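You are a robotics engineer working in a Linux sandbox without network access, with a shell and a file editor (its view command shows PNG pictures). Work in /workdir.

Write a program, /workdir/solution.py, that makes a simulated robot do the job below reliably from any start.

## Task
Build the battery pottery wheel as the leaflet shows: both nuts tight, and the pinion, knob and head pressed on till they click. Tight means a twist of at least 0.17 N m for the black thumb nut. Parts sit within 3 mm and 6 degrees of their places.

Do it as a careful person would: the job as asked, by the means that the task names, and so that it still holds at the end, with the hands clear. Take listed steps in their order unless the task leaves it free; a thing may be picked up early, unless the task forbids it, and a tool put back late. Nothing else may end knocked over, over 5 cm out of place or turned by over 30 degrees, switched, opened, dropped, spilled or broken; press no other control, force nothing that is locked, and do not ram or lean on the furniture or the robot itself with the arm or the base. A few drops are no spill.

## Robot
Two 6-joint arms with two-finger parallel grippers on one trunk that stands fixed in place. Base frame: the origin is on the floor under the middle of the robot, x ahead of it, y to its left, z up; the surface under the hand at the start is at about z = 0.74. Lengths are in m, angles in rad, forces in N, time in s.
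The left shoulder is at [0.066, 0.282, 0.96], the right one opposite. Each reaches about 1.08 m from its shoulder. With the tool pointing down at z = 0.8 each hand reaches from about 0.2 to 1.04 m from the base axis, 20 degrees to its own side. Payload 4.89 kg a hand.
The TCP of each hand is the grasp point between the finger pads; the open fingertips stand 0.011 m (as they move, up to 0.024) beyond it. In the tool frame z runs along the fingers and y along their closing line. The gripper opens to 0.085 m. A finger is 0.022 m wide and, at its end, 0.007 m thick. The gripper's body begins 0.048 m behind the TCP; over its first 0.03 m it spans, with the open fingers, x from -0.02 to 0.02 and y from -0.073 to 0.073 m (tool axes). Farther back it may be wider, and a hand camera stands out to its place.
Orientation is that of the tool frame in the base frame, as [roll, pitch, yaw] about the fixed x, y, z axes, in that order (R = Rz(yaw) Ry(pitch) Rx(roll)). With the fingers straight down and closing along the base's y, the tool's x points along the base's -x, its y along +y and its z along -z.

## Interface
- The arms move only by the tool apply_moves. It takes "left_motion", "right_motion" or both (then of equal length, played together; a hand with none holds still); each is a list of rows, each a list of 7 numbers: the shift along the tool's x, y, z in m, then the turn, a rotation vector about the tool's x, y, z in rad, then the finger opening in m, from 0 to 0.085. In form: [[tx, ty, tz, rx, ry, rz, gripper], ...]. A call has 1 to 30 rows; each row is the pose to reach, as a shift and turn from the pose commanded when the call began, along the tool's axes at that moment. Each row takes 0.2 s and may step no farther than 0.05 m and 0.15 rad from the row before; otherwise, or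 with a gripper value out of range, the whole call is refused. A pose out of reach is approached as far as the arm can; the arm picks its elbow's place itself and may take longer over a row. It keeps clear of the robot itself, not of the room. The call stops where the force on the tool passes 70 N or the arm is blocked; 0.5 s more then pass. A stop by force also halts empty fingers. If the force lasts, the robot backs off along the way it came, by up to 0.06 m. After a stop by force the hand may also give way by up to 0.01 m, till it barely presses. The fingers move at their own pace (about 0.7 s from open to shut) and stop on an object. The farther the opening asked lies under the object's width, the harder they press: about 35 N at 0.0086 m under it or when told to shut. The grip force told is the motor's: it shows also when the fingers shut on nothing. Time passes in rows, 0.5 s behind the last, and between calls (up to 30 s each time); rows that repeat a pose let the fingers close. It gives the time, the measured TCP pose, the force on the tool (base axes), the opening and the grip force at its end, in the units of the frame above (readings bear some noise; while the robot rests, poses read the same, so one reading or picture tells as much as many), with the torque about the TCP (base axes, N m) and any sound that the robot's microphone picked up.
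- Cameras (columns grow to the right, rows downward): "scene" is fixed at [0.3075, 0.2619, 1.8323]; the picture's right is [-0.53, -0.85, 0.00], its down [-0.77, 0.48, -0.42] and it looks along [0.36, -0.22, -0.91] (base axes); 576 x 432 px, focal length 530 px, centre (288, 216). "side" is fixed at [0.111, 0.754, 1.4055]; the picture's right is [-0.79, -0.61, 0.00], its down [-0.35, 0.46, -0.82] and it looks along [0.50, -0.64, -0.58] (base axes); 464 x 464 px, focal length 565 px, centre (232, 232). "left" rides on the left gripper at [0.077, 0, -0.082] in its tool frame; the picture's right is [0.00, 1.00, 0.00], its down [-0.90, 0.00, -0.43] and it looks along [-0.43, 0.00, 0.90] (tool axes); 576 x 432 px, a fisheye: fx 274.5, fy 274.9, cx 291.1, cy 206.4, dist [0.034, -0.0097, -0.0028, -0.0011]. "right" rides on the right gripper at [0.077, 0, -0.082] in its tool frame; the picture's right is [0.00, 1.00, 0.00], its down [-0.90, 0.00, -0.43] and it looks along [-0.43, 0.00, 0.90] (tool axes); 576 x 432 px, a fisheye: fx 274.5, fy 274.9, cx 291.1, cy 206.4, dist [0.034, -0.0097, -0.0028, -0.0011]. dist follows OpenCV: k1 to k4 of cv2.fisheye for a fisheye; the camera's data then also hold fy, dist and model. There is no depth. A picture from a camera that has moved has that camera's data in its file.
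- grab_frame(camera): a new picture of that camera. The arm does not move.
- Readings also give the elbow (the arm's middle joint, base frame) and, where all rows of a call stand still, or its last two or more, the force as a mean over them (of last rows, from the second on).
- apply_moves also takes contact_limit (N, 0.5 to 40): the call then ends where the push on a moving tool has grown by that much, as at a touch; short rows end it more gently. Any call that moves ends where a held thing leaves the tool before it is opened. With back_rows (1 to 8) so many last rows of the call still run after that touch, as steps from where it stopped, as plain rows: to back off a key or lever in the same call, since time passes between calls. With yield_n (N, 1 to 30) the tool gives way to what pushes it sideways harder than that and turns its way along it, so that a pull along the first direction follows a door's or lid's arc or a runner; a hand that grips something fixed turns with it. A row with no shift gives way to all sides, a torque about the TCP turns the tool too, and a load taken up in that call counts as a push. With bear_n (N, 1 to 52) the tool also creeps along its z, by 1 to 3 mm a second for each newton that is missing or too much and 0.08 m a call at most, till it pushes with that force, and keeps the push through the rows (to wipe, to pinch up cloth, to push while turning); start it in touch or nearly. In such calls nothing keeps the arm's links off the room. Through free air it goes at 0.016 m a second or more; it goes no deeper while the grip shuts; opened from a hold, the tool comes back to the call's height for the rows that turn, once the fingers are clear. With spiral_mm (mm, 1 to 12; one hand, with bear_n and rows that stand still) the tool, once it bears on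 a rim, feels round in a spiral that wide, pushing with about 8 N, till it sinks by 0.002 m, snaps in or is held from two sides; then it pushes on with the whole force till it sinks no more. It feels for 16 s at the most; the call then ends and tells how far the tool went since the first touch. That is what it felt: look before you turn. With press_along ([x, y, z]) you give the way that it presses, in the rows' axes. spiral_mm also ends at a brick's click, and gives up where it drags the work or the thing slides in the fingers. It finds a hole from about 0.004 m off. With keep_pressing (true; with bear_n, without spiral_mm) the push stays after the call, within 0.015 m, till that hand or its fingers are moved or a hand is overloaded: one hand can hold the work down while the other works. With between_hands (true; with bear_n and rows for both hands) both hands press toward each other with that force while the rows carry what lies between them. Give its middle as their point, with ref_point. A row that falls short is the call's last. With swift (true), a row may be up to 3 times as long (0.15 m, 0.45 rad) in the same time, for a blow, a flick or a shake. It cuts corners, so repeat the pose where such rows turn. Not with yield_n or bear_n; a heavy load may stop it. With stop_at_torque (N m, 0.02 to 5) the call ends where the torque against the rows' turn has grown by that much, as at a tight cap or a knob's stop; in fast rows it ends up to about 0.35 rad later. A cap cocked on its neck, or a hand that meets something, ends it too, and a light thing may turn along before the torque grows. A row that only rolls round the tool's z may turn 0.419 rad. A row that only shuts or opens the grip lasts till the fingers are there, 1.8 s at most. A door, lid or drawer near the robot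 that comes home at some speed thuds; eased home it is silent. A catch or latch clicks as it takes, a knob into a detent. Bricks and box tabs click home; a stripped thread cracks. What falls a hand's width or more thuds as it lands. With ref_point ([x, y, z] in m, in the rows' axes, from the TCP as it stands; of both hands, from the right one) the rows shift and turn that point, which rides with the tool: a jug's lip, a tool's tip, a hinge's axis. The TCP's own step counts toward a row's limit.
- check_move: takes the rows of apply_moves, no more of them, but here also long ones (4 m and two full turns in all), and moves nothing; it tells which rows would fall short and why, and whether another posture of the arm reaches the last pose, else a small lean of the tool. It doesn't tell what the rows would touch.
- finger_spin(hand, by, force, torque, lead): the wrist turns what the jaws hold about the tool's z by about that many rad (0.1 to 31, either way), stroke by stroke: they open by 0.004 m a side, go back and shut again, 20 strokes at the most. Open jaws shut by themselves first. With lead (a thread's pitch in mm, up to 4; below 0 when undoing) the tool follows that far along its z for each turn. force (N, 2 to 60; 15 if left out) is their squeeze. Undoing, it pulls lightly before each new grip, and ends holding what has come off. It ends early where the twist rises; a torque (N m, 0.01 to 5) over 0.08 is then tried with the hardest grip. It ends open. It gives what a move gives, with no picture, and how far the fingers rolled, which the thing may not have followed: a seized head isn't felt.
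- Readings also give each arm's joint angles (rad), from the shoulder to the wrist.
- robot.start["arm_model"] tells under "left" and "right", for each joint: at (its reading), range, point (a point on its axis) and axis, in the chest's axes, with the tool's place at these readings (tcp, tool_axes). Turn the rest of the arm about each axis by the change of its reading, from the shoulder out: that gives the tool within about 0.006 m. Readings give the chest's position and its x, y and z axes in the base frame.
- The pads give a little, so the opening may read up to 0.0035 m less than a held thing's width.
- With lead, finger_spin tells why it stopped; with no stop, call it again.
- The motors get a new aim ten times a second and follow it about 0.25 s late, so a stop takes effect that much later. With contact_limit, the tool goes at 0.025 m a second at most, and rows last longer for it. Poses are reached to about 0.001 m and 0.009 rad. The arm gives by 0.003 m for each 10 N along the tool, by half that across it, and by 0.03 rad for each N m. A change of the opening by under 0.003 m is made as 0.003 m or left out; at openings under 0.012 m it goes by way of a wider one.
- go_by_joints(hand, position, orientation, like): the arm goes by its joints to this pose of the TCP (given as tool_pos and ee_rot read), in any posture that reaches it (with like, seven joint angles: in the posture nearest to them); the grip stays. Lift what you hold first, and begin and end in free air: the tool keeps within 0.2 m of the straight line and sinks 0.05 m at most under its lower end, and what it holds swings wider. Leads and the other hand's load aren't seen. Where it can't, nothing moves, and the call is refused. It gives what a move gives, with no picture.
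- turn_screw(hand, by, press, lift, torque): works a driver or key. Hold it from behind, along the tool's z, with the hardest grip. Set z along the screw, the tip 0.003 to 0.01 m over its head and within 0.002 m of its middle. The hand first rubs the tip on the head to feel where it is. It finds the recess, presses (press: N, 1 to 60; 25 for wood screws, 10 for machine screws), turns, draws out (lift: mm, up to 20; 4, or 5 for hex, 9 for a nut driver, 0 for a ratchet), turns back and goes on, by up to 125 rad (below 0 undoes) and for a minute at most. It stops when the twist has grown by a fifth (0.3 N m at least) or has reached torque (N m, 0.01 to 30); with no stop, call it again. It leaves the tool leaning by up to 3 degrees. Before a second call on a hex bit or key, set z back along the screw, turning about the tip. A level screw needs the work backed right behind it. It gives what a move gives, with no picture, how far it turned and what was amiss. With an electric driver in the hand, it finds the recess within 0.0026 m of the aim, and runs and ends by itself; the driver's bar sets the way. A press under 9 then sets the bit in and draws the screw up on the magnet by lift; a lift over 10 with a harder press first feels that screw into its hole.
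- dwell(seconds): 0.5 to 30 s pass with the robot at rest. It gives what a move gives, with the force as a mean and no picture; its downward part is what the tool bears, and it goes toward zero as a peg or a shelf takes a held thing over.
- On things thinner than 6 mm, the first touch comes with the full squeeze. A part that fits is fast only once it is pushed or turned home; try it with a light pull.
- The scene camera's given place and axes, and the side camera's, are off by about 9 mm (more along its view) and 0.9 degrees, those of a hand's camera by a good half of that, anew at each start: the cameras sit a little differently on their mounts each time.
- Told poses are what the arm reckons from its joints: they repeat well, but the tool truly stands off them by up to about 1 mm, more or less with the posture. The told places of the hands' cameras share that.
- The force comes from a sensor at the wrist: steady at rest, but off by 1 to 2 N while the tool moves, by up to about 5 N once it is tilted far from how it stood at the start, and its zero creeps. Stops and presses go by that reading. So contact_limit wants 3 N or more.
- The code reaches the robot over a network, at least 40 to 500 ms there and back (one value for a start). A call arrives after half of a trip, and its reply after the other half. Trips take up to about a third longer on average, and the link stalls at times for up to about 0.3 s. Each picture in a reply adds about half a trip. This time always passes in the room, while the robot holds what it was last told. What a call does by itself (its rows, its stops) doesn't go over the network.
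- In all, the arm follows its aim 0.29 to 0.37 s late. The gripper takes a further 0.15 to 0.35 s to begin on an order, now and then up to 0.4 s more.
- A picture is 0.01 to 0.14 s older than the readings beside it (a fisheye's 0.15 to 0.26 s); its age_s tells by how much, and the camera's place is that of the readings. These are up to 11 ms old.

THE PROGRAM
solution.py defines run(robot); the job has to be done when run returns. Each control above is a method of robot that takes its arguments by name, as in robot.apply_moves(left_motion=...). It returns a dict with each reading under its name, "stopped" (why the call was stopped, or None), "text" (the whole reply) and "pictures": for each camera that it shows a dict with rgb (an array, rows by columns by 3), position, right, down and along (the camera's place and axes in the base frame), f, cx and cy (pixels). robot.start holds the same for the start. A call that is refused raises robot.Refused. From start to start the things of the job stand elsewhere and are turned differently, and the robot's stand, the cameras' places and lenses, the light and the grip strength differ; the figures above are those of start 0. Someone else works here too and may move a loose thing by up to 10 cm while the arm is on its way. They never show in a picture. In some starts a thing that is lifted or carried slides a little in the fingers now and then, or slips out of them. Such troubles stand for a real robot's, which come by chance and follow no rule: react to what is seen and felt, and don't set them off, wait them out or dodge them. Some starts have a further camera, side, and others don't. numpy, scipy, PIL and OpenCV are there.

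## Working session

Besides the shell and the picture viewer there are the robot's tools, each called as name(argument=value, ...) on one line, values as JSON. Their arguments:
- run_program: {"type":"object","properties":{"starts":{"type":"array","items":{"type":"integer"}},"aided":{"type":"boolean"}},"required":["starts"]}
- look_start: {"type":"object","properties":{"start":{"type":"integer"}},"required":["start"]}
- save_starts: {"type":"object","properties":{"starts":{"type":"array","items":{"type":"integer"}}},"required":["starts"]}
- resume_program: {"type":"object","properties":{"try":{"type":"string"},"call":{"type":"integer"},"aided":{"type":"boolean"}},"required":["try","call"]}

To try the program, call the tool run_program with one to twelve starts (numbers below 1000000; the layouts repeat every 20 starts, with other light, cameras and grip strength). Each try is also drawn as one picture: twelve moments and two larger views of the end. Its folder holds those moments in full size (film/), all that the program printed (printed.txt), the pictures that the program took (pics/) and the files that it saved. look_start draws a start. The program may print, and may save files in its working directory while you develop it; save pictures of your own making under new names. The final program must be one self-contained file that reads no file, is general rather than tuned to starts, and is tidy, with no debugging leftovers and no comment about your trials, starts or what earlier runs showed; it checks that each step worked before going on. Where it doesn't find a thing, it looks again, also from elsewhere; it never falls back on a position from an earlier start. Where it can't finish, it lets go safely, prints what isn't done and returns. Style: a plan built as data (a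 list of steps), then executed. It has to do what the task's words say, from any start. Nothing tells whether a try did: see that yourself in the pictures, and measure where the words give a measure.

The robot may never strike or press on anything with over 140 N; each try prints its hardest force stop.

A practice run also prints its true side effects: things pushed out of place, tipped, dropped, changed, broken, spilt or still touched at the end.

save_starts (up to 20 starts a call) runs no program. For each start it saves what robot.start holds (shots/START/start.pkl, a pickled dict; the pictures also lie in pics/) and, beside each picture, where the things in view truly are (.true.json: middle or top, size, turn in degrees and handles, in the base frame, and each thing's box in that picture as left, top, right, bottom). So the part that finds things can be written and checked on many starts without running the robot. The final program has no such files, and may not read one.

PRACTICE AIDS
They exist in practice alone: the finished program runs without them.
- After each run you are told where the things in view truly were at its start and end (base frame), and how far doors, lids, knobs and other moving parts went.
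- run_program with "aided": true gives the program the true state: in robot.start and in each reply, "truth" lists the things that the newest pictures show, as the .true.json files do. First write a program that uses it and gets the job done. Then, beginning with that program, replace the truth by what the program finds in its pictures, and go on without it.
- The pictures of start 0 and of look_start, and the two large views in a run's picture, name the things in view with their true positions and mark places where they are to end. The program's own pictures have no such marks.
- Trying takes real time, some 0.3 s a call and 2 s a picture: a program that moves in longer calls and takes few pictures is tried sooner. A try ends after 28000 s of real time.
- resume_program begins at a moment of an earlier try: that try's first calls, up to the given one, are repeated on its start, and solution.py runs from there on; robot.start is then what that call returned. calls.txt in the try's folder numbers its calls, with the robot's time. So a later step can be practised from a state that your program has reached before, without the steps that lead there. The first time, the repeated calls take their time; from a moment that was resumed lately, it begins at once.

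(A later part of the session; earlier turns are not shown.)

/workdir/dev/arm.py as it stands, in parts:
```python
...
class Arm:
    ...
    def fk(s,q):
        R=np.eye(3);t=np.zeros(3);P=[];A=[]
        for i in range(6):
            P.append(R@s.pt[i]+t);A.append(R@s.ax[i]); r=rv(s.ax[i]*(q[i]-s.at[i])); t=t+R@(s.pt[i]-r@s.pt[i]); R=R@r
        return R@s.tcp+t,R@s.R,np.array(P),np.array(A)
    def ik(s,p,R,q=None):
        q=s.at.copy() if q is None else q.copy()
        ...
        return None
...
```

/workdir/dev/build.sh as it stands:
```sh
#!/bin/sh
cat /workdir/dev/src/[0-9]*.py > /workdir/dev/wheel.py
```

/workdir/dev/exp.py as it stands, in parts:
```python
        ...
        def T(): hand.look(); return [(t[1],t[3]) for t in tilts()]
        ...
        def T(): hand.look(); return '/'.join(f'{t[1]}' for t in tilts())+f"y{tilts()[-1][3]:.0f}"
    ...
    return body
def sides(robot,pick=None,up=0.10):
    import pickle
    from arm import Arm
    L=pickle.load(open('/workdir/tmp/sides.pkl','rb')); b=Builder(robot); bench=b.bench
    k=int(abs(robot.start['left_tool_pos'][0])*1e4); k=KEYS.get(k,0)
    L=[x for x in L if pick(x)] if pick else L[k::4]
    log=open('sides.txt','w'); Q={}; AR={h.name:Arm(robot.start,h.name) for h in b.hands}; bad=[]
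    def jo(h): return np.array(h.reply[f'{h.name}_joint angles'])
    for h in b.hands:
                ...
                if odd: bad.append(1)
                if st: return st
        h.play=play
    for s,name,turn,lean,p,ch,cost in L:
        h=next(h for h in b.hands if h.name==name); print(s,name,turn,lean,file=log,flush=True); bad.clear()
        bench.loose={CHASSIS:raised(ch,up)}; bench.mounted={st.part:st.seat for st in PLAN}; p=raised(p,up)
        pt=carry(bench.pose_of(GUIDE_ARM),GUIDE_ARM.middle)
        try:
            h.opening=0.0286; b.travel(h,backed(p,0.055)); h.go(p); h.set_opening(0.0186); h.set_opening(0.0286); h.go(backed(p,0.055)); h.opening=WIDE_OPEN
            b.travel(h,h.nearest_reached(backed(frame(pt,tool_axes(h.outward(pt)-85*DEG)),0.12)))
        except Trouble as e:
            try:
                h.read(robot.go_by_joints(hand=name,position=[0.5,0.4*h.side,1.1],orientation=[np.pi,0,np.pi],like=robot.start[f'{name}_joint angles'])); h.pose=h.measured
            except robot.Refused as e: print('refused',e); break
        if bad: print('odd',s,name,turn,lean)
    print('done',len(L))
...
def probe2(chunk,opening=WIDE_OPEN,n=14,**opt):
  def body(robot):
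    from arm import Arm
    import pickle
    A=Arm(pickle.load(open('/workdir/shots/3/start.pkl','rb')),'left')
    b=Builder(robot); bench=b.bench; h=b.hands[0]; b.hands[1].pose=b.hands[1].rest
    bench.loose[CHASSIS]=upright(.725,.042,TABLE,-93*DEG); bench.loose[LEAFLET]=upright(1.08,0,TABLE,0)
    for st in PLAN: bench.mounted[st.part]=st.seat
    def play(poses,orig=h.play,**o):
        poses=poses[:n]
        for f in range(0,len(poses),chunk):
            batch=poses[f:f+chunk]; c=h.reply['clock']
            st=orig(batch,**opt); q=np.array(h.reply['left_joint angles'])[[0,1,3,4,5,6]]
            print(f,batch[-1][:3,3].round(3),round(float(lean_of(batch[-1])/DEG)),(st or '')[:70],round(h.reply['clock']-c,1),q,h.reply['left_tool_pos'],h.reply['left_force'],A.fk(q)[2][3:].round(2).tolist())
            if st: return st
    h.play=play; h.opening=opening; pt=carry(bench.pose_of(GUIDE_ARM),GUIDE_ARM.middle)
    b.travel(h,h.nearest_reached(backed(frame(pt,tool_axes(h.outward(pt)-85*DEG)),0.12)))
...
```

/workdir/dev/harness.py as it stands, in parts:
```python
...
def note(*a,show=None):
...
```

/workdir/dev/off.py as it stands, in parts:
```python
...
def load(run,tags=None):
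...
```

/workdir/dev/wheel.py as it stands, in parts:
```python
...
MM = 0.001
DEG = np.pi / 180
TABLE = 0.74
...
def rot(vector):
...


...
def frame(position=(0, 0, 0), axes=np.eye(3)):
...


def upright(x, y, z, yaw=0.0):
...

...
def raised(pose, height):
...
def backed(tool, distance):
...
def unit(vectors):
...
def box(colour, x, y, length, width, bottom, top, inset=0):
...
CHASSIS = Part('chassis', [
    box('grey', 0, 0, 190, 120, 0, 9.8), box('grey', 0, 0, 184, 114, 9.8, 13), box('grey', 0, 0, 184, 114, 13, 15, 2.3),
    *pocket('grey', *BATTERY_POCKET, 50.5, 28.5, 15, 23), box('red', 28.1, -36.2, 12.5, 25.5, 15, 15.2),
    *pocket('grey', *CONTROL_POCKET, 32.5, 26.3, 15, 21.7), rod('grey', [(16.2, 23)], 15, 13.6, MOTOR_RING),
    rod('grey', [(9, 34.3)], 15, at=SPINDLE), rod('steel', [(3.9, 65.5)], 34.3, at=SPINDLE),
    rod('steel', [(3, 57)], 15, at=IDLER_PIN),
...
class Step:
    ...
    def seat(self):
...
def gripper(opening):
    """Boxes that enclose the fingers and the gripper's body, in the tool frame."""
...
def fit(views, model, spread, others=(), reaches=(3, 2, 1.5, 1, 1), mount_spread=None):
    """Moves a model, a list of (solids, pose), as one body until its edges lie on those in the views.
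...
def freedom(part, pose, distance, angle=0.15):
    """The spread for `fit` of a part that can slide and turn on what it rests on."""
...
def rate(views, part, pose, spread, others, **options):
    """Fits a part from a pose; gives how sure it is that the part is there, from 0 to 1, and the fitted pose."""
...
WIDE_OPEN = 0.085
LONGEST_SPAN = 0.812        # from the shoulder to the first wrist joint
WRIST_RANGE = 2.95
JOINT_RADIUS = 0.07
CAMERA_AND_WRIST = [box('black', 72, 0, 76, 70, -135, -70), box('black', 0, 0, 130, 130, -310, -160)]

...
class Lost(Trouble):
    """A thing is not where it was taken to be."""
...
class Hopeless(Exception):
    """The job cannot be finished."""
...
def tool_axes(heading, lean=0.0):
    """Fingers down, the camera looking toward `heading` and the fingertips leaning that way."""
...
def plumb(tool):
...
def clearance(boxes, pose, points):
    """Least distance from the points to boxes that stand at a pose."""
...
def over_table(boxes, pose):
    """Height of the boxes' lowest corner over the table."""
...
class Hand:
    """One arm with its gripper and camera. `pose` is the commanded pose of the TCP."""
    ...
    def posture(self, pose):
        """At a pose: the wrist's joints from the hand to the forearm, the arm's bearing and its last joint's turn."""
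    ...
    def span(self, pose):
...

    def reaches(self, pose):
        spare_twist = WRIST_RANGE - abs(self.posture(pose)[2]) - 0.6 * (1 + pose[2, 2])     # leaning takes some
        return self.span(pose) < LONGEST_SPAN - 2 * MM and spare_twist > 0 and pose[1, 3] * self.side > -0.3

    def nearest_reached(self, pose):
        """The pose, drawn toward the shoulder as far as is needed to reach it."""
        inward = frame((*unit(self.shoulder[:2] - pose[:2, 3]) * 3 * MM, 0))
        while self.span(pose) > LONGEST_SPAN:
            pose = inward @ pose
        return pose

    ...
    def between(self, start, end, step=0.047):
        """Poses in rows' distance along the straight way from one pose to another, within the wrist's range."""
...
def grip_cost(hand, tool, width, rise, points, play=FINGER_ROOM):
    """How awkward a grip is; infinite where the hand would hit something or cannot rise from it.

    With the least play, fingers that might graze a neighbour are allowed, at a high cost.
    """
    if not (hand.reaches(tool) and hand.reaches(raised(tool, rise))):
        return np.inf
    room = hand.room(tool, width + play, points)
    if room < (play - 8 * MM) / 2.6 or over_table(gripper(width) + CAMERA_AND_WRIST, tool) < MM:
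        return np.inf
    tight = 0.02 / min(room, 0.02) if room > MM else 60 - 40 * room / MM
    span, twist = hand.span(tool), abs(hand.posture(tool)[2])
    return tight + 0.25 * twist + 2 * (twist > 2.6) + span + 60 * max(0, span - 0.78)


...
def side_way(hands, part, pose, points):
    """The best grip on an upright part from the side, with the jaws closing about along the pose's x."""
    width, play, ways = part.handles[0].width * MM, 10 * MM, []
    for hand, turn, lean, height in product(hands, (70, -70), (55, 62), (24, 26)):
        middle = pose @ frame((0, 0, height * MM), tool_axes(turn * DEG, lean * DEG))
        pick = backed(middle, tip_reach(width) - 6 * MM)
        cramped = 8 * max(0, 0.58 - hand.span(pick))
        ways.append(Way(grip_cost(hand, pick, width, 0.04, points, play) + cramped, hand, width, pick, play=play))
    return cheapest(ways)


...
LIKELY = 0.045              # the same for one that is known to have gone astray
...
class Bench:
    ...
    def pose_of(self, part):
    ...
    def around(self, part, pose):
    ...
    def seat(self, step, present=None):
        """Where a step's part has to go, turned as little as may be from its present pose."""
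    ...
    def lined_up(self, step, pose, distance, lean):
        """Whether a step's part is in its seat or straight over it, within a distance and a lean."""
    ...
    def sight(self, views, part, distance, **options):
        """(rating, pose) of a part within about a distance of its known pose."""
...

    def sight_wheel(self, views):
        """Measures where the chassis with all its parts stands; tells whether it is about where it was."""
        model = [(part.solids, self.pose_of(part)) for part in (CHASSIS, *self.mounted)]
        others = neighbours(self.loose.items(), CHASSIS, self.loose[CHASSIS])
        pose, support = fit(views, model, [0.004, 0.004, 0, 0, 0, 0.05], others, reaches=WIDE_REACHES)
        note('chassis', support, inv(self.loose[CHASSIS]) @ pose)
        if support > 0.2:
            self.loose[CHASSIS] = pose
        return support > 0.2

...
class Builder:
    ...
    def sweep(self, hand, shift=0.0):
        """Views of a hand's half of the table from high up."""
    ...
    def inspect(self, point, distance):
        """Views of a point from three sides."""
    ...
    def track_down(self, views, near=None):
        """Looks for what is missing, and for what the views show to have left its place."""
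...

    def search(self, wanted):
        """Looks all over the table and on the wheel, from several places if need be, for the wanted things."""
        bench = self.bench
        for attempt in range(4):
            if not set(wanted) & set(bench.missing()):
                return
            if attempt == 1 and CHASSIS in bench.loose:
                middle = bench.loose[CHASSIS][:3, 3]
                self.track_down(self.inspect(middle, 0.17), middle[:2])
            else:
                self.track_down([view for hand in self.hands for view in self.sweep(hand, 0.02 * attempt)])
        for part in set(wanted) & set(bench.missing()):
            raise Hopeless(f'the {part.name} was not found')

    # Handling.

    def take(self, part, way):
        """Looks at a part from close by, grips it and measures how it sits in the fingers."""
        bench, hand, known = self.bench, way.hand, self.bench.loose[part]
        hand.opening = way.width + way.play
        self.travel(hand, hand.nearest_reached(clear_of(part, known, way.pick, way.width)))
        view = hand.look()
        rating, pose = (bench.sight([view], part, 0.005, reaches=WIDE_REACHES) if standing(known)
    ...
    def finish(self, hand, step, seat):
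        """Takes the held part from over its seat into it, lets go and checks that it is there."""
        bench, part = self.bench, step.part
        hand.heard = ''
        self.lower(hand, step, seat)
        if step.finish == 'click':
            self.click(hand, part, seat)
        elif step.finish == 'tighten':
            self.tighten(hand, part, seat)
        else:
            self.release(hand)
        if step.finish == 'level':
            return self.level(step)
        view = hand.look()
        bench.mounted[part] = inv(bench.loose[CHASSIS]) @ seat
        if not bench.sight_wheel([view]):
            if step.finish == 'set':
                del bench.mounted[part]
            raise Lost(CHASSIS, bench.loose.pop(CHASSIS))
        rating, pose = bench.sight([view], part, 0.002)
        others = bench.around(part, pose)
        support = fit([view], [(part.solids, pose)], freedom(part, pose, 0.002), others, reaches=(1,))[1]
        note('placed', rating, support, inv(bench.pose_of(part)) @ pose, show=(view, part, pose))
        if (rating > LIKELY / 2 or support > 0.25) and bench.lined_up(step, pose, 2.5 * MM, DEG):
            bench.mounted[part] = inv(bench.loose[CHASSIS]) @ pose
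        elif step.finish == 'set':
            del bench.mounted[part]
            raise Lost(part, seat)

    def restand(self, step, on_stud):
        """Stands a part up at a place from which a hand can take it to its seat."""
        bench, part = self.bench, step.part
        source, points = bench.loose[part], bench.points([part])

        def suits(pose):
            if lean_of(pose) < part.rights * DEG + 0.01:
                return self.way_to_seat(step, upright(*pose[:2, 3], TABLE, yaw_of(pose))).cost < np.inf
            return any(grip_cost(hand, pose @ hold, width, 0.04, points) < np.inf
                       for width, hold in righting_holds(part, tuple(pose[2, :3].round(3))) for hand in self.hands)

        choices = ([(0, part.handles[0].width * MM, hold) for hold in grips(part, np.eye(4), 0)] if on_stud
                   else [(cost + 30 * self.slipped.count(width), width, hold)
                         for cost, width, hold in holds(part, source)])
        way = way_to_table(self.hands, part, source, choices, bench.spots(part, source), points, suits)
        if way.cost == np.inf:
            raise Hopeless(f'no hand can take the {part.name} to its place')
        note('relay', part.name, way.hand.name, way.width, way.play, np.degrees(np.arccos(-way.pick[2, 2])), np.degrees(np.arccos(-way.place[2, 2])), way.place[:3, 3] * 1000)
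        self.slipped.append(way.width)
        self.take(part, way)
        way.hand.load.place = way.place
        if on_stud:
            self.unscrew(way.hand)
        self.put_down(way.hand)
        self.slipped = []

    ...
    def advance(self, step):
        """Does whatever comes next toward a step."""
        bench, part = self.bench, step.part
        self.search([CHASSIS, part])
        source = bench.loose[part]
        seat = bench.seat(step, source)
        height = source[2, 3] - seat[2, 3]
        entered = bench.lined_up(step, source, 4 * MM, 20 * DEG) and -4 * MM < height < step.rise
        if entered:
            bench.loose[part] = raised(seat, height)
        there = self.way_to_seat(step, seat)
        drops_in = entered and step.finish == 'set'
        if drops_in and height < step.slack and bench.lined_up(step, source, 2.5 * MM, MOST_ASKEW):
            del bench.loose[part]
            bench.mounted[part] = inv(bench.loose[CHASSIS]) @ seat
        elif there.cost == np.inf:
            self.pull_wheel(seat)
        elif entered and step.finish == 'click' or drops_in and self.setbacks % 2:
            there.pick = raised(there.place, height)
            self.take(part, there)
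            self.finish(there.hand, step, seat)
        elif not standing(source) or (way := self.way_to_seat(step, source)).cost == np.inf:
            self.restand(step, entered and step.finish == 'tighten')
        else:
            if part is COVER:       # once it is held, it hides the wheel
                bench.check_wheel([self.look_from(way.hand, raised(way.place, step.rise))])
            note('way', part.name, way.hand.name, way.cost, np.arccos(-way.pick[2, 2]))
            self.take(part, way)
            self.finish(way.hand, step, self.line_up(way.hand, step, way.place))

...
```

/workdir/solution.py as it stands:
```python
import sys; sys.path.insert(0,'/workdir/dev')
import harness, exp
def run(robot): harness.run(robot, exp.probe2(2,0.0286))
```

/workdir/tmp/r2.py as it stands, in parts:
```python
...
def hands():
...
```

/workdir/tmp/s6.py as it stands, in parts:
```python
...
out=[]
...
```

```bash
cd /workdir
cp -r dev/src tmp/src_028; python - <<'E'
import sys; sys.path.insert(0,'tmp'); from ed import *
between('50',"    def reaches(self, pose):","    def nearest_reached",'''    def reaches(self, pose):
        """Whether the arm gets to a pose in its usual posture, which it leaves if the fingers near the forearm."""
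        (last, middle, first), _, twist = self.posture(pose)
        spare_twist = WRIST_RANGE - abs(twist) - 0.6 * (1 + pose[2, 2])     # leaning takes some
        folded = unit(first - middle) @ pose[:3, 2] > MOST_FOLDED
        crossed = min(pose[1, 3] * self.side, last[1] * self.side) < -0.3
        return norm(first - self.shoulder) < LONGEST_SPAN - 2 * MM and spare_twist > 0 and not (folded or crossed)

''')
sub('50',"JOINT_RADIUS = 0.07\n","MOST_FOLDED = np.cos(52 * DEG)      # the fingers never point more nearly at the forearm's end than this\nJOINT_RADIUS = 0.07\n")
sub('60',"    if not (hand.reaches(tool) and hand.reaches(raised(tool, rise))):","    if not all(map(hand.reaches, (tool, raised(tool, rise), backed(tool, rise)))):")
sub('60',"grip_cost(hand, pick, width, 0.04, points, play) + cramped","grip_cost(hand, pick, width, 0.06, points, play) + cramped")
sub('65',"    def sight_wheel(self, views):",'''    def sight_seated(self, views, step, seat):
        """The pose of a step's part if the views show it in its seat. Black on grey shows by its edges alone."""
        part, others = step.part, self.around(step.part, seat)
        rating, pose = rate(views, part, seat, freedom(part, seat, 0.002), others)
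        support = fit(views, [(part.solids, pose)], freedom(part, pose, 0.002), others, reaches=(1,))[1]
        note('placed', rating, support, inv(seat) @ pose, show=(views[0], part, pose))
        return pose if (rating > LIKELY / 2 or support > 0.22) and self.lined_up(step, pose, 2.5 * MM, DEG) else None

    def sight_wheel(self, views):''')
between('70',"        rating, pose = bench.sight([view], part, 0.002)\n        others","    def restand",'''        pose = bench.sight_seated([view], step, bench.pose_of(part))
        if pose is None and step.finish == 'set':
            del bench.mounted[part]
            raise Lost(part, seat)
        if pose is not None:
            bench.mounted[part] = inv(bench.loose[CHASSIS]) @ pose

''')
between('70',"    def search(self, wanted):","    # Handling.",'''    def search(self, step):
        """Looks all over the table and on the wheel, from several places if need be, for what a step needs."""
        bench, part = self.bench, step.part
        for attempt in range(5):
            wanted = [thing for thing in (CHASSIS, part) if thing not in bench.loose]
            if not wanted:
                return
            if attempt == 4:
                raise Hopeless(f'the {wanted[0].name} was not found')
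            if attempt == 1 and CHASSIS in bench.loose:
                middle = bench.loose[CHASSIS][:3, 3]
                views = self.inspect(middle, 0.17)
                self.track_down(views, middle[:2])
                if CHASSIS in bench.loose and part not in bench.loose:
                    pose = bench.sight_seated(views, step, bench.seat(step))
                    bench.loose.update({} if pose is None else {part: pose})
            else:
                self.track_down([view for hand in self.hands for view in self.sweep(hand, 0.02 * attempt)])

''')
sub('70',"self.search([CHASSIS, part])","self.search(step)")
E
sh dev/build.sh; python tmp/s6.py; cat > tmp/s7.py <<'E'
import sys; sys.path.insert(0,'dev'); import harness,pickle
from wheel import *
from arm import Arm
class R: pass
r=R(); r.start=pickle.load(open('shots/3/start.pkl','rb')); b=Builder(r)
def gap(h,p,o):
    A=Arm(r.start,h.name); q=A.ik(p[:3,3],p[:3,:3],A.ik(*(lambda T:(T[:3,3],T[:3,:3]))(plumb(raised(p,.1)))))
    if q is None: return None
    P=A.fk(q)[2]; last,mid,first=h.posture(p)[0]; ac=unit(first-mid)
    elbow=P[2]+ac*((first-P[2])@ac)
    pts=np.linspace(first,elbow,30)
    return round(float(clearance(gripper(o)+CAMERA_AND_WRIST[:1],p,pts)*1000)),round(float(q[4]/DEG))
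h=b.hands[0]; p=frame([0.7086,-0.0408,0.8643],Rotation.from_euler('xyz',[-3.133,1.084,-2.389]).as_matrix())
print('bad',gap(h,p,.085),gap(h,raised(p,.04),.085),'narrow',gap(h,p,.0286),'high',gap(h,raised(p,.1),.085))
rng=np.random.default_rng(0); out=[]
for k in range(1500):
    h=b.hands[k%2]; T=frame((rng.uniform(.42,.95),rng.uniform(-.5,.5),rng.uniform(.75,1.05)),tool_axes(rng.uniform(0,6.28),rng.uniform(20,63)*DEG)@rot([0,0,rng.uniform(-3.14,3.14)*(k%4>1)]))
    if h.reaches(T) and (g:=gap(h,T,.085)): out.append((*g,round(h.span(T),2)))
print(len(out),sorted(out)[:8])
E
python tmp/s7.py
```

```text
0 l70/55 c8.9 w2=125 sp0.33 | l-70/55 c7.8 w2=51 sp0.53 | r70/55 c7.7 w2=119 sp0.50 | r70/62 c7.7 w2=123 sp0.50
1 r-70/55 c6.9 w2=72 sp0.61 | r-70/62 c6.9 w2=70 sp0.61
2 r-70/55 c7.8 w2=58 sp0.46 | r-70/62 c7.7 w2=54 sp0.46
3 r-70/55 c7.2 w2=68 sp0.53 | r-70/62 c7.2 w2=65 sp0.53
4 l70/55 c7.8 w2=108 sp0.48 | l70/62 c7.8 w2=110 sp0.48 | l-70/55 c9.7 w2=55 sp0.77 | r70/55 c7.2 w2=116 sp0.67 | r70/62 c7.2 w2=119 sp0.67
5 l70/55 c7.5 w2=36 sp0.68 | l70/62 c7.5 w2=29 sp0.67
6 r-70/55 c6.9 w2=90 sp0.57 | r-70/62 c7.0 w2=90 sp0.56
7 l-70/55 c7.6 w2=67 sp0.49 | l-70/62 c7.6 w2=65 sp0.48 | r70/55 c7.6 w2=35 sp0.74 | r70/62 c7.6 w2=28 sp0.74
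8 l70/55 c8.4 w2=124 sp0.40 | l-70/55 c7.5 w2=49 sp0.60 | r70/55 c7.9 w2=117 sp0.48 | r70/62 c7.8 w2=120 sp0.48
9 r-70/55 c7.0 w2=69 sp0.57 | r-70/62 c7.0 w2=67 sp0.57
10 l-70/55 c9.5 w2=36 sp0.25 | l-70/62 c9.5 w2=29 sp0.24 | r70/55 c8.1 w2=59 sp0.44 | r70/62 c8.1 w2=55 sp0.44
11 r-70/55 c7.2 w2=70 sp0.54 | r-70/62 c7.2 w2=67 sp0.54
12 r-70/55 c6.9 w2=71 sp0.60 | r-70/62 c6.9 w2=69 sp0.59
13 r-70/55 c7.2 w2=63 sp0.54 | r-70/62 c7.2 w2=60 sp0.54
14 r-70/55 c8.1 w2=61 sp0.42 | r-70/62 c8.0 w2=57 sp0.42
15 r-70/55 c7.0 w2=60 sp0.61 | r-70/62 c7.0 w2=57 sp0.61
16 l70/55 c8.0 w2=96 sp0.45 | l70/62 c7.9 w2=97 sp0.45 | r70/55 c7.3 w2=126 sp0.69
17 l-70/55 c7.3 w2=83 sp0.52 | l-70/62 c7.3 w2=82 sp0.52 | r70/55 c7.7 w2=38 sp0.72 | r70/62 c7.7 w2=32 sp0.73
18 r-70/55 c7.1 w2=65 sp0.56 | r-70/62 c7.1 w2=62 sp0.56
19 r-70/55 c6.9 w2=71 sp0.60 | r-70/62 c6.9 w2=69 sp0.60
54
bad (47, 151) (47, 151) narrow (47, 151) high (47, 151)
684 [(32, 126, np.float64(0.65)), (32, 127, np.float64(0.6)), (33, 123, np.float64(0.77)), (34, 126, np.float64(0.56)), (35, 123, np.float64(0.44)), (35, 126, np.float64(0.59)), (36, 122, np.float64(0.6)), (37, 125, np.float64(0.64))]
```

```bash
cd /workdir; cat tmp/mc.py; cat >> tmp/s7.py <<'E'
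def g1(h,p): return round(float(clearance(gripper(.085)+CAMERA_AND_WRIST[:1],p,h.posture(p)[0][2:])*1000))
print('bad first only',g1(b.hands[0],p))
rng=np.random.default_rng(0); out=[]
for k in range(1500):
    h=b.hands[k%2]; T=frame((rng.uniform(.42,.95),rng.uniform(-.5,.5),rng.uniform(.75,1.05)),tool_axes(rng.uniform(0,6.28),rng.uniform(0,63)*DEG)@rot([0,0,rng.uniform(-3.14,3.14)*(k%4>1)]))
    if h.reaches(T) and (g:=gap(h,T,.085)): out.append((g1(h,T)-g[0],g1(h,T),*g))
out=np.array(out); 
for lim in (50,60,65,70,80): m=out[:,1]>lim; print(lim,m.mean().round(2),'least gap',out[m,2].min(),'max w2',out[m,3].max())
L=pickle.load(open('tmp/sides.pkl','rb'))
print([(s,n[0],t,l,g1(b.hands[n=='right'],p)) for s,n,t,l,p,_,c in L if g1(b.hands[n=='right'],p)<110])
E
python tmp/s7.py
```

```text
import sys; sys.path.insert(0,'/workdir/tmp')
from r3 import *
import multiprocessing as mp
def sample_pose(b,p,tilt,where,rng):
    ch=b.loose[CHASSIS]; known=b.things(); pts=b.points()
    z=TABLE if where=='table' else TABLE+(0.0645 if COVER in b.mounted else 0.015)
    obst=cKDTree(pts[pts[:,2]>z+0.0015])
    def ok(P):
        c=carry(P,p.cloud); core=carry(inv(ch),carry(P,p.core))
        return obst.query(c)[0].min()>0.002 and headroom(c,known).min()>-0.001 and (where=='table' or (abs(core[:2])<(0.08,0.048)).all())
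    for _ in range(300):
        spin=rng.choice([0,90,180,270]) if p.keyed and tilt==90 else 0
        if p is GUIDE_ARM and tilt: spin=90
        xy=ch[:2,3]+rng.uniform(-0.17,0.17,2) if where=='table' else carry(ch,(*rng.uniform(-1,1,2)*(0.09,0.06),0))[:2]
        P=upright(*xy,0,rng.uniform(0,6.3))@frame(axes=rot([0,tilt*DEG,0]))@upright(0,0,0,spin*DEG)
        P[2,3]=z-carry(P,p.cloud)[:,2].min()
        if ok(P):
            d=frame((*unit(rng.normal(size=2))*0.001,0))
            for _ in range(rng.integers(0,40)):
                if not ok(d@P): break
                P=d@P
            return P
def job(a):
    k,i,tilt,where,seed=a; rng=np.random.default_rng(seed); B=builder(k); b=B.bench; s=PLAN[i]; p=s.part
    for e in PLAN[:i]: b.loose.pop(e.part,None); b.mounted[e.part]=e.seat
    b.loose.pop(p,None); P=sample_pose(b,p,tilt,where,rng)
    if P is None: return '-',0
    b.loose[p]=P; t0=time.process_time()
    got=[]
    def take(part,way): got.append(way); raise Trouble()
    B.take=take
    try: B.restand(s,False)
    except (Trouble,Hopeless): pass
    w=got[0] if got else Way()
    if not w.hand: return 'X',time.process_time()-t0
    e=np.degrees(lean_of(w.place@inv(w.pick)@P))
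    return (f'{e:.0f}' if e<=p.rights+0.5 else f'[{e:.0f}]')+("'" if w.play<0.01 else ''),time.process_time()-t0
if __name__=='__main__':
  n=int(sys.argv[1])
  with mp.Pool(2) as Pl:
    for i,s in enumerate(PLAN):
        p=s.part
        if p in (COVER,NUTS[0]) or len(sys.argv)>2 and not any(k in p.name for k in sys.argv[2:]): continue
        for tilt in p.rests:
            out=[];T=0
            for where in ('table','wheel')[tilt==0:]:
                R=Pl.map(job,[((3*j+i)%20,i,tilt,where,j+100*i) for j in range(n)]); out.append(where+' '+' '.join(r[0] for r in R)); T=max(T,*[r[1] for r in R])
            print(p.name[-8:],tilt,' | '.join(out),f'{T:.0f}s',flush=True)
bad (47, 151) (47, 151) narrow (47, 151) high (47, 151)
684 [(32, 126, np.float64(0.65)), (32, 127, np.float64(0.6)), (33, 123, np.float64(0.77)), (34, 126, np.float64(0.56)), (35, 123, np.float64(0.44)), (35, 126, np.float64(0.59)), (36, 122, np.float64(0.6)), (37, 125, np.float64(0.64))]
bad first only 47
50 0.99 least gap 44 max w2 128
60 0.97 least gap 54 max w2 128
65 0.95 least gap 54 max w2 127
70 0.93 least gap 54 max w2 127
80 0.88 least gap 76 max w2 127
[(0, 'l', 70, 55, 80), (0, 'r', 70, 55, 82), (0, 'r', 70, 62, 75), (4, 'l', 70, 55, 82), (4, 'l', 70, 62, 78), (4, 'r', 70, 55, 82), (4, 'r', 70, 62, 76), (6, 'r', -70, 55, 82), (6, 'r', -70, 62, 82), (8, 'l', 70, 55, 80), (8, 'r', 70, 55, 82), (8, 'r', 70, 62, 76), (16, 'l', 70, 55, 75), (16, 'l', 70, 62, 74), (16, 'r', 70, 55, 79), (17, 'l', -70, 55, 99), (17, 'l', -70, 62, 101)]
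```

```bash
cd /workdir; python - <<'E'
import sys; sys.path.insert(0,'tmp'); from ed import *
between('50',"    def reaches(self, pose):","    def nearest_reached",'''    def reaches(self, pose):
        """Whether the arm gets to a pose in its usual posture; with the hand near the forearm it swings out of that."""
        (last, middle, first), _, twist = self.posture(pose)
        spare_twist = WRIST_RANGE - abs(twist) - 0.6 * (1 + pose[2, 2])     # leaning takes some
        crossed = min(pose[1, 3] * self.side, last[1] * self.side) < -0.3
        if norm(first - self.shoulder) > LONGEST_SPAN - 2 * MM or spare_twist < 0 or crossed:
            return False
        fold = unit(first - middle) @ pose[:3, 2]
        return fold < 0.2 or fold < 0.6 and clearance([*gripper(WIDE_OPEN), CAMERA], pose, first[None]) > FOREARM_ROOM

''')
sub('50',"MOST_FOLDED = np.cos(52 * DEG)      # the fingers never point more nearly at the forearm's end than this\n","")
sub('50',"CAMERA_AND_WRIST = [box('black', 72, 0, 76, 70, -135, -70), box('black', 0, 0, 130, 130, -310, -160)]","FOREARM_ROOM = 0.065        # from the first wrist joint to the open hand\nCAMERA = box('black', 72, 0, 76, 70, -135, -70)\nCAMERA_AND_WRIST = [CAMERA, box('black', 0, 0, 130, 130, -310, -160)]")
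E
sh dev/build.sh; python tmp/s6.py | cut -c1-150; cp dev/wheel.py tmp/wheel_new.py; (time python tmp/mc.py 6) 2>&1 | cut -c1-150
```

```text
0 l-70/55 c7.8 w2=51 sp0.53 | r70/55 c7.7 w2=119 sp0.50 | r70/62 c7.7 w2=123 sp0.50
1 r-70/55 c6.9 w2=72 sp0.61 | r-70/62 c6.9 w2=70 sp0.61
2 r-70/55 c7.8 w2=58 sp0.46 | r-70/62 c7.7 w2=54 sp0.46
3 r-70/55 c7.2 w2=68 sp0.53 | r-70/62 c7.2 w2=65 sp0.53
4 l70/55 c7.8 w2=108 sp0.48 | l70/62 c7.8 w2=110 sp0.48 | l-70/55 c9.7 w2=55 sp0.77 | r70/55 c7.2 w2=116 sp0.67 | r70/62 c7.2 w2=119 sp0.67
5 l70/55 c7.5 w2=36 sp0.68 | l70/62 c7.5 w2=29 sp0.67
6 r-70/55 c6.9 w2=90 sp0.57 | r-70/62 c7.0 w2=90 sp0.56
7 l-70/55 c7.6 w2=67 sp0.49 | l-70/62 c7.6 w2=65 sp0.48 | r70/55 c7.6 w2=35 sp0.74 | r70/62 c7.6 w2=28 sp0.74
8 l70/55 c8.4 w2=124 sp0.40 | l-70/55 c7.5 w2=49 sp0.60 | r70/55 c7.9 w2=117 sp0.48 | r70/62 c7.8 w2=120 sp0.48
9 r-70/55 c7.0 w2=69 sp0.57 | r-70/62 c7.0 w2=67 sp0.57
10 l-70/55 c9.5 w2=36 sp0.25 | l-70/62 c9.5 w2=29 sp0.24 | r70/55 c8.1 w2=59 sp0.44 | r70/62 c8.1 w2=55 sp0.44
11 r-70/55 c7.2 w2=70 sp0.54 | r-70/62 c7.2 w2=67 sp0.54
12 r-70/55 c6.9 w2=71 sp0.60 | r-70/62 c6.9 w2=69 sp0.59
13 r-70/55 c7.2 w2=63 sp0.54 | r-70/62 c7.2 w2=60 sp0.54
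14 r-70/55 c8.1 w2=61 sp0.42 | r-70/62 c8.0 w2=57 sp0.42
15 r-70/55 c7.0 w2=60 sp0.61 | r-70/62 c7.0 w2=57 sp0.61
16 l70/55 c8.0 w2=96 sp0.45 | l70/62 c7.9 w2=97 sp0.45
17 l-70/55 c7.3 w2=83 sp0.52 | l-70/62 c7.3 w2=82 sp0.52 | r70/55 c7.7 w2=38 sp0.72 | r70/62 c7.7 w2=32 sp0.73
18 r-70/55 c7.1 w2=65 sp0.56 | r-70/62 c7.1 w2=62 sp0.56
19 r-70/55 c6.9 w2=71 sp0.60 | r-70/62 c6.9 w2=69 sp0.60
52
Still running in the background as job /tmp/bash_jobs.1000/14788f551028 (pid 10614).
```

```bash
ps aux | grep mc.py | head; cat /tmp/bash_jobs.1000/14788f551028/stdout | tail -30
```

```text
agent    10749  0.0  0.0   4320  2656 ?        S    10:44   0:00 grep mc.py
0 l-70/55 c7.8 w2=51 sp0.53 | r70/55 c7.7 w2=119 sp0.50 | r70/62 c7.7 w2=123 sp0.50
1 r-70/55 c6.9 w2=72 sp0.61 | r-70/62 c6.9 w2=70 sp0.61
2 r-70/55 c7.8 w2=58 sp0.46 | r-70/62 c7.7 w2=54 sp0.46
3 r-70/55 c7.2 w2=68 sp0.53 | r-70/62 c7.2 w2=65 sp0.53
4 l70/55 c7.8 w2=108 sp0.48 | l70/62 c7.8 w2=110 sp0.48 | l-70/55 c9.7 w2=55 sp0.77 | r70/55 c7.2 w2=116 sp0.67 | r70/62 c7.2 w2=119 sp0.67
5 l70/55 c7.5 w2=36 sp0.68 | l70/62 c7.5 w2=29 sp0.67
6 r-70/55 c6.9 w2=90 sp0.57 | r-70/62 c7.0 w2=90 sp0.56
7 l-70/55 c7.6 w2=67 sp0.49 | l-70/62 c7.6 w2=65 sp0.48 | r70/55 c7.6 w2=35 sp0.74 | r70/62 c7.6 w2=28 sp0.74
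8 l70/55 c8.4 w2=124 sp0.40 | l-70/55 c7.5 w2=49 sp0.60 | r70/55 c7.9 w2=117 sp0.48 | r70/62 c7.8 w2=120 sp0.48
9 r-70/55 c7.0 w2=69 sp0.57 | r-70/62 c7.0 w2=67 sp0.57
10 l-70/55 c9.5 w2=36 sp0.25 | l-70/62 c9.5 w2=29 sp0.24 | r70/55 c8.1 w2=59 sp0.44 | r70/62 c8.1 w2=55 sp0.44
11 r-70/55 c7.2 w2=70 sp0.54 | r-70/62 c7.2 w2=67 sp0.54
12 r-70/55 c6.9 w2=71 sp0.60 | r-70/62 c6.9 w2=69 sp0.59
13 r-70/55 c7.2 w2=63 sp0.54 | r-70/62 c7.2 w2=60 sp0.54
14 r-70/55 c8.1 w2=61 sp0.42 | r-70/62 c8.0 w2=57 sp0.42
15 r-70/55 c7.0 w2=60 sp0.61 | r-70/62 c7.0 w2=57 sp0.61
16 l70/55 c8.0 w2=96 sp0.45 | l70/62 c7.9 w2=97 sp0.45
17 l-70/55 c7.3 w2=83 sp0.52 | l-70/62 c7.3 w2=82 sp0.52 | r70/55 c7.7 w2=38 sp0.72 | r70/62 c7.7 w2=32 sp0.73
18 r-70/55 c7.1 w2=65 sp0.56 | r-70/62 c7.1 w2=62 sp0.56
19 r-70/55 c6.9 w2=71 sp0.60 | r-70/62 c6.9 w2=69 sp0.60
52
```

```bash
sleep 100; pkill -f tmp/mc.py; sleep 2; cat /tmp/bash_jobs.1000/14788f551028/stdout | tail -n +22
```

```text
 control 90 table 15 8 0 0 15 8 | wheel 8 30 23 0 22 7 7s
ery pack 90 table 35 35 9 35 18 [90] | wheel 17 9 9 35' 18 9 3s
motor 90 table 8 23 8 7 30 30 | wheel 0 8 15 7 15 22 29s
pinion 115 table 40' [115] [115] 40' 40 40 | wheel 40' 40' 40' 40 40 [115] 8s
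pinion 180 table [115] [115] [115] [115] [115] [115] | wheel [115] [115]' [115] [115] [115] [115] 21s
 bearing 90 table 50 38 50 38 38 38 | wheel 25 50 50 [90] [90]' 38 9s
r sleeve 90 table 8 11' 15 0 4 8 | wheel 0 11 [90]' [90]' 0 8 16s
ler gear 90 table 27 41 55 28 41 28 | wheel 28 [90] 28 14 28 41 12s
ler gear 180 table [90] [90] [90] [90] [90] [90] | wheel [90] [90] [90] [180] [90] [90] 19s
dle gear 118 table 50 25 25 50 50 37 | wheel 50 37 50 50 38 50 12s
eed knob 90 table 20 20 30 20 10 30 | wheel 30 30 20 40 40 30 10s
eed knob 180 table [90] [90] [90] [90] [90] [90] | wheel [90] [90] [90] [90] [90] [90] 13s
humb nut 90 table 34 23 23 23 34' 11 | wheel 34' 45 34' 34 45 34 10s
humb nut 180 table [180] [90] [90] [90] [180] [90] | wheel [90] [90] [90] [90] [90] [90] 13s
slip pan 180 table X X X X X X | wheel X X X X X X 31s
eel head 33 table 0 0 0 0 0 0 | wheel 0 0 0 0 0' 0 31s
Terminated                 python tmp/mc.py 6

real	16m45.178s
user	0m0.458s
sys	0m0.063s
```

```bash
cd /workdir; cat > tmp/s8.py <<'E'
import sys; sys.path.insert(0,'dev'); import harness,pickle
from wheel import *
class R: pass
r=R(); r.start=pickle.load(open('shots/3/start.pkl','rb')); b=Builder(r)
L=pickle.load(open('tmp/sides.pkl','rb')); best={}
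for x in L: best[x[0]]=min(best.get(x[0],99),x[6])
L=[x for x in L if x[6]<best[x[0]]+0.15 and (x[3]==62 or x[0] in (0,5,8,10))]
rng=np.random.default_rng(1); n=[0,0]
while sum(n)<54:
    h=b.hands[rng.integers(2)]; T=frame((rng.uniform(.45,.9),rng.uniform(-.45,.45),0.80),tool_axes(rng.uniform(0,6.28),rng.uniform(30,63)*DEG)@rot([0,0,rng.choice([0,np.pi,rng.uniform(-.6,.6)])]))
    if not all(map(h.reaches,(T,raised(T,.04),backed(T,.06)))) or over_table(gripper(.085)+CAMERA_AND_WRIST,T)<0.04: continue
    (last,mid,first),_,tw=h.posture(T); fold=unit(first-mid)@T[:3,2]; g=clearance([*gripper(.085),CAMERA],T,first[None])
    k=0 if fold>0.5 or fold>0.2 and g<0.075 else 1 if h.span(T)<0.36 else None
    if k is None or n[k]>=(36,18)[k]: continue
    n[k]+=1; L.append((f'R{sum(n)} fold {fold:.2f} g {g:.3f} span {h.span(T):.2f}',h.name,0,0,T,upright(*T[:2,3],TABLE-0.12),0))
pickle.dump(L,open('tmp/sides.pkl','wb')); print(len(L))
E
python tmp/s8.py; sed -i 's/pick=None,up=0.10/pick=None,up=0.035/; s/h.opening=0.0286; b.travel(h,backed(p,0.055)); h.go(p); h.set_opening(0.0186); h.set_opening(0.0286); h.go(backed(p,0.055)); h.opening=WIDE_OPEN/h.opening=0.0286 if turn else WIDE_OPEN; b.travel(h,backed(p,0.055)); h.go(p); h.go(backed(p,0.055)); h.set_opening(WIDE_OPEN)/' dev/exp.py; sed -i 's/exp.probe2(2,0.0286))/exp.sides)/' solution.py
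```

```text
78
```

run_program(starts=[0,1,2,3], aided=true)

```text
start 0: the program ran to its end; ended at 402 s after 260 calls; force stops 0; side effects: none; picture: runs/034_start0/film.png
truly, at the start (base frame, m): wheel chassis middle [0.569, 0.11, 0.776], turned 97.0 degrees; battery pack middle [0.738, 0.106, 0.749], turned 12.0 degrees; blue speed control middle [0.623, 0.287, 0.77], turned -102.0 degrees; motor middle [0.7, 0.2, 0.758], turned -8.0 degrees; black spacer sleeve middle [0.476, 0.27, 0.754], turned -172.0 degrees; brass thrust bearing middle [0.606, -0.035, 0.744], turned -60.0 degrees; yellow idler gear middle [0.532, -0.098, 0.748], turned -154.0 degrees; spindle gear middle [0.624, -0.174, 0.763], turned 170.0 degrees; green wheel cover middle [0.7, 0.445, 0.775], turned -10.0 degrees; purple slip pan middle [0.786, -0.339, 0.753], turned 98.0 degrees; teal guide post middle [0.704, 0.044, 0.771], turned -4.0 degrees; teal guide arm middle [0.542, -0.349, 0.747], turned 35.0 degrees; red pinion middle [0.648, -0.088, 0.748], turned -59.0 degrees; black thumb nut middle [0.456, -0.251, 0.746], turned 171.0 degrees; black thumb nut middle [0.582, -0.251, 0.746], turned -81.0 degrees; white speed knob middle [0.556, 0.301, 0.748], turned 132.0 degrees
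truly, at the end (base frame, m): wheel chassis middle [0.569, 0.11, 0.776], turned 97.0 degrees; battery pack middle [0.738, 0.106, 0.749], turned 12.0 degrees; blue speed control middle [0.623, 0.287, 0.77], turned -102.0 degrees; motor middle [0.7, 0.2, 0.758], turned -8.0 degrees; black spacer sleeve middle [0.476, 0.27, 0.754], turned -172.0 degrees; brass thrust bearing middle [0.606, -0.035, 0.744], turned -60.0 degrees; yellow idler gear middle [0.532, -0.098, 0.748], turned -154.0 degrees; spindle gear middle [0.687, -0.236, 0.763], turned -180.0 degrees; green wheel cover middle [0.7, 0.445, 0.775], turned -10.0 degrees; purple slip pan middle [0.786, -0.339, 0.753], turned 98.0 degrees; teal guide post middle [0.704, 0.044, 0.771], turned -4.0 degrees; teal guide arm middle [0.542, -0.349, 0.747], turned 35.0 degrees; red pinion middle [0.648, -0.088, 0.748], turned -59.0 degrees; black thumb nut middle [0.456, -0.251, 0.746], turned 171.0 degrees; black thumb nut middle [0.582, -0.251, 0.746], turned -81.0 degrees; white speed knob middle [0.556, 0.301, 0.748], turned 132.0 degrees
done 20
sim 401.9 real 419 cpu 3 pics 0

start 1: the program ran to its end; ended at 451 s after 278 calls; force stops 0; side effects: none; picture: runs/034_start1/film.png
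truly, at the start (base frame, m): wheel chassis middle [0.74, 0.15, 0.776], turned -90.0 degrees; battery pack middle [0.614, 0.419, 0.749], turned -106.0 degrees; blue speed control middle [0.763, 0.336, 0.77], turned 162.0 degrees; motor middle [0.678, 0.345, 0.758], turned -60.0 degrees; black spacer sleeve middle [0.674, 0.007, 0.754], turned -136.0 degrees; brass thrust bearing middle [0.612, 0.161, 0.744], turned -2.0 degrees; yellow idler gear middle [0.655, -0.076, 0.748], turned -29.0 degrees; spindle gear middle [0.78, -0.313, 0.763], turned 21.0 degrees; green wheel cover middle [0.967, 0.499, 0.775], turned -176.0 degrees; purple slip pan middle [0.947, -0.186, 0.753], turned -9.0 degrees; teal guide post middle [0.572, 0.3, 0.771], turned 89.0 degrees; teal guide arm middle [0.852, -0.091, 0.747], turned -112.0 degrees; red pinion middle [0.899, 0.129, 0.748], turned 91.0 degrees; black thumb nut middle [0.728, -0.063, 0.746], turned -162.0 degrees; black thumb nut middle [0.627, 0.04, 0.746], turned -53.0 degrees; white speed knob middle [0.748, 0.282, 0.748], turned -84.0 degrees
truly, at the end (base frame, m): wheel chassis middle [0.74, 0.15, 0.776], turned -90.0 degrees; battery pack middle [0.614, 0.419, 0.749], turned -106.0 degrees; blue speed control middle [0.763, 0.336, 0.77], turned 162.0 degrees; motor middle [0.678, 0.345, 0.758], turned -60.0 degrees; black spacer sleeve middle [0.674, 0.007, 0.754], turned -136.0 degrees; brass thrust bearing middle [0.612, 0.161, 0.744], turned -2.0 degrees; yellow idler gear middle [0.655, -0.076, 0.748], turned -29.0 degrees; spindle gear middle [0.78, -0.313, 0.763], turned 21.0 degrees; green wheel cover middle [0.967, 0.499, 0.775], turned -176.0 degrees; purple slip pan middle [0.947, -0.186, 0.753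], turned -9.0 degrees; teal guide post middle [0.572, 0.3, 0.771], turned 89.0 degrees; teal guide arm middle [0.852, -0.091, 0.747], turned -112.0 degrees; red pinion middle [0.899, 0.129, 0.748], turned 91.0 degrees; black thumb nut middle [0.728, -0.063, 0.746], turned -162.0 degrees; black thumb nut middle [0.627, 0.04, 0.746], turned -53.0 degrees; white speed knob middle [0.748, 0.282, 0.748], turned -84.0 degrees
done 20
sim 450.8 real 458 cpu 4 pics 0

start 2: the program ran to its end; ended at 313 s after 244 calls; force stops 0; side effects: none; picture: runs/034_start2/film.png
truly, at the start (base frame, m): wheel chassis middle [0.69, -0.05, 0.776], turned -90.0 degrees; battery pack middle [0.57, 0.302, 0.749], turned -169.0 degrees; blue speed control middle [0.524, 0.215, 0.77], turned -146.0 degrees; motor middle [0.813, 0.027, 0.758], turned -63.0 degrees; black spacer sleeve middle [0.752, -0.181, 0.754], turned 29.0 degrees; brass thrust bearing middle [0.553, -0.396, 0.744], turned -86.0 degrees; yellow idler gear middle [0.536, -0.135, 0.748], turned 121.0 degrees; spindle gear middle [0.828, -0.134, 0.763], turned -50.0 degrees; green wheel cover middle [0.759, 0.195, 0.775], turned -97.0 degrees; purple slip pan middle [0.884, -0.392, 0.753], turned 90.0 degrees; teal guide post middle [0.816, -0.196, 0.771], turned 94.0 degrees; teal guide arm middle [0.738, -0.371, 0.747], turned -107.0 degrees; red pinion middle [0.597, 0.17, 0.748], turned -107.0 degrees; black thumb nut middle [0.785, -0.267, 0.746], turned 83.0 degrees; black thumb nut middle [0.588, -0.35, 0.746], turned 79.0 degrees; white speed knob middle [0.725, 0.379, 0.748], turned -42.0 degrees
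truly, at the end (base frame, m): wheel chassis middle [0.69, -0.05, 0.776], turned -90.0 degrees; battery pack middle [0.57, 0.302, 0.749], turned -169.0 degrees; blue speed control middle [0.524, 0.215, 0.77], turned -146.0 degrees; motor middle [0.813, 0.027, 0.758], turned -63.0 degrees; black spacer sleeve middle [0.752, -0.181, 0.754], turned 29.0 degrees; brass thrust bearing middle [0.553, -0.396, 0.744], turned -86.0 degrees; yellow idler gear middle [0.536, -0.135, 0.748], turned 121.0 degrees; spindle gear middle [0.828, -0.134, 0.763], turned -50.0 degrees; green wheel cover middle [0.759, 0.195, 0.775], turned -97.0 degrees; purple slip pan middle [0.884, -0.392, 0.753], turned 90.0 degrees; teal guide post middle [0.816, -0.196, 0.771], turned 94.0 degrees; teal guide arm middle [0.738, -0.371, 0.747], turned -107.0 degrees; red pinion middle [0.597, 0.17, 0.748], turned -107.0 degrees; black thumb nut middle [0.785, -0.267, 0.746], turned 83.0 degrees; black thumb nut middle [0.588, -0.35, 0.746], turned 79.0 degrees; white speed knob middle [0.725, 0.379, 0.748], turned -42.0 degrees
done 19
sim 313.0 real 344 cpu 3 pics 0

start 3: the program ran to its end; ended at 416 s after 241 calls; force stops 0; side effects: none; picture: runs/034_start3/film.png
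truly, at the start (base frame, m): wheel chassis middle [0.725, 0.042, 0.776], turned -93.0 degrees; battery pack middle [0.678, 0.383, 0.749], turned -9.0 degrees; blue speed control middle [0.608, 0.236, 0.77], turned 95.0 degrees; motor middle [0.763, 0.197, 0.758], turned 106.0 degrees; black spacer sleeve middle [0.655, 0.193, 0.754], turned -89.0 degrees; brass thrust bearing middle [0.874, 0.099, 0.744], turned 80.0 degrees; yellow idler gear middle [0.535, -0.045, 0.748], turned 92.0 degrees; spindle gear middle [0.688, -0.255, 0.763], turned -123.0 degrees; green wheel cover middle [0.855, 0.409, 0.775], turned 43.0 degrees; purple slip pan middle [0.802, -0.271, 0.753], turned 86.0 degrees; teal guide post middle [0.562, -0.346, 0.771], turned 97.0 degrees; teal guide arm middle [0.56, -0.131, 0.747], turned -8.0 degrees; red pinion middle [0.552, 0.311, 0.748], turned -135.0 degrees; black thumb nut middle [0.623, -0.246, 0.746], turned -5.0 degrees; black thumb nut middle [0.618, -0.071, 0.746], turned 149.0 degrees; white speed knob middle [0.522, 0.072, 0.748], turned 152.0 degrees
truly, at the end (base frame, m): wheel chassis middle [0.725, 0.042, 0.776], turned -93.0 degrees; battery pack middle [0.678, 0.383, 0.749], turned -9.0 degrees; blue speed control middle [0.608, 0.236, 0.77], turned 95.0 degrees; motor middle [0.763, 0.197, 0.758], turned 106.0 degrees; black spacer sleeve middle [0.655, 0.193, 0.754], turned -89.0 degrees; brass thrust bearing middle [0.874, 0.099, 0.744], turned 80.0 degrees; yellow idler gear middle [0.535, -0.045, 0.748], turned 92.0 degrees; spindle gear middle [0.688, -0.255, 0.763], turned -123.0 degrees; green wheel cover middle [0.855, 0.409, 0.775], turned 43.0 degrees; purple slip pan middle [0.802, -0.271, 0.753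], turned 86.0 degrees; teal guide post middle [0.562, -0.346, 0.771], turned 97.0 degrees; teal guide arm middle [0.56, -0.131, 0.747], turned -8.0 degrees; red pinion middle [0.552, 0.311, 0.748], turned -135.0 degrees; black thumb nut middle [0.623, -0.246, 0.746], turned -5.0 degrees; black thumb nut middle [0.618, -0.071, 0.746], turned 149.0 degrees; white speed knob middle [0.522, 0.072, 0.748], turned 152.0 degrees
odd R12 fold -0.65 g 0.169 span 0.20 right 0 0
done 19
sim 416.1 real 433 cpu 3 pics 0
```

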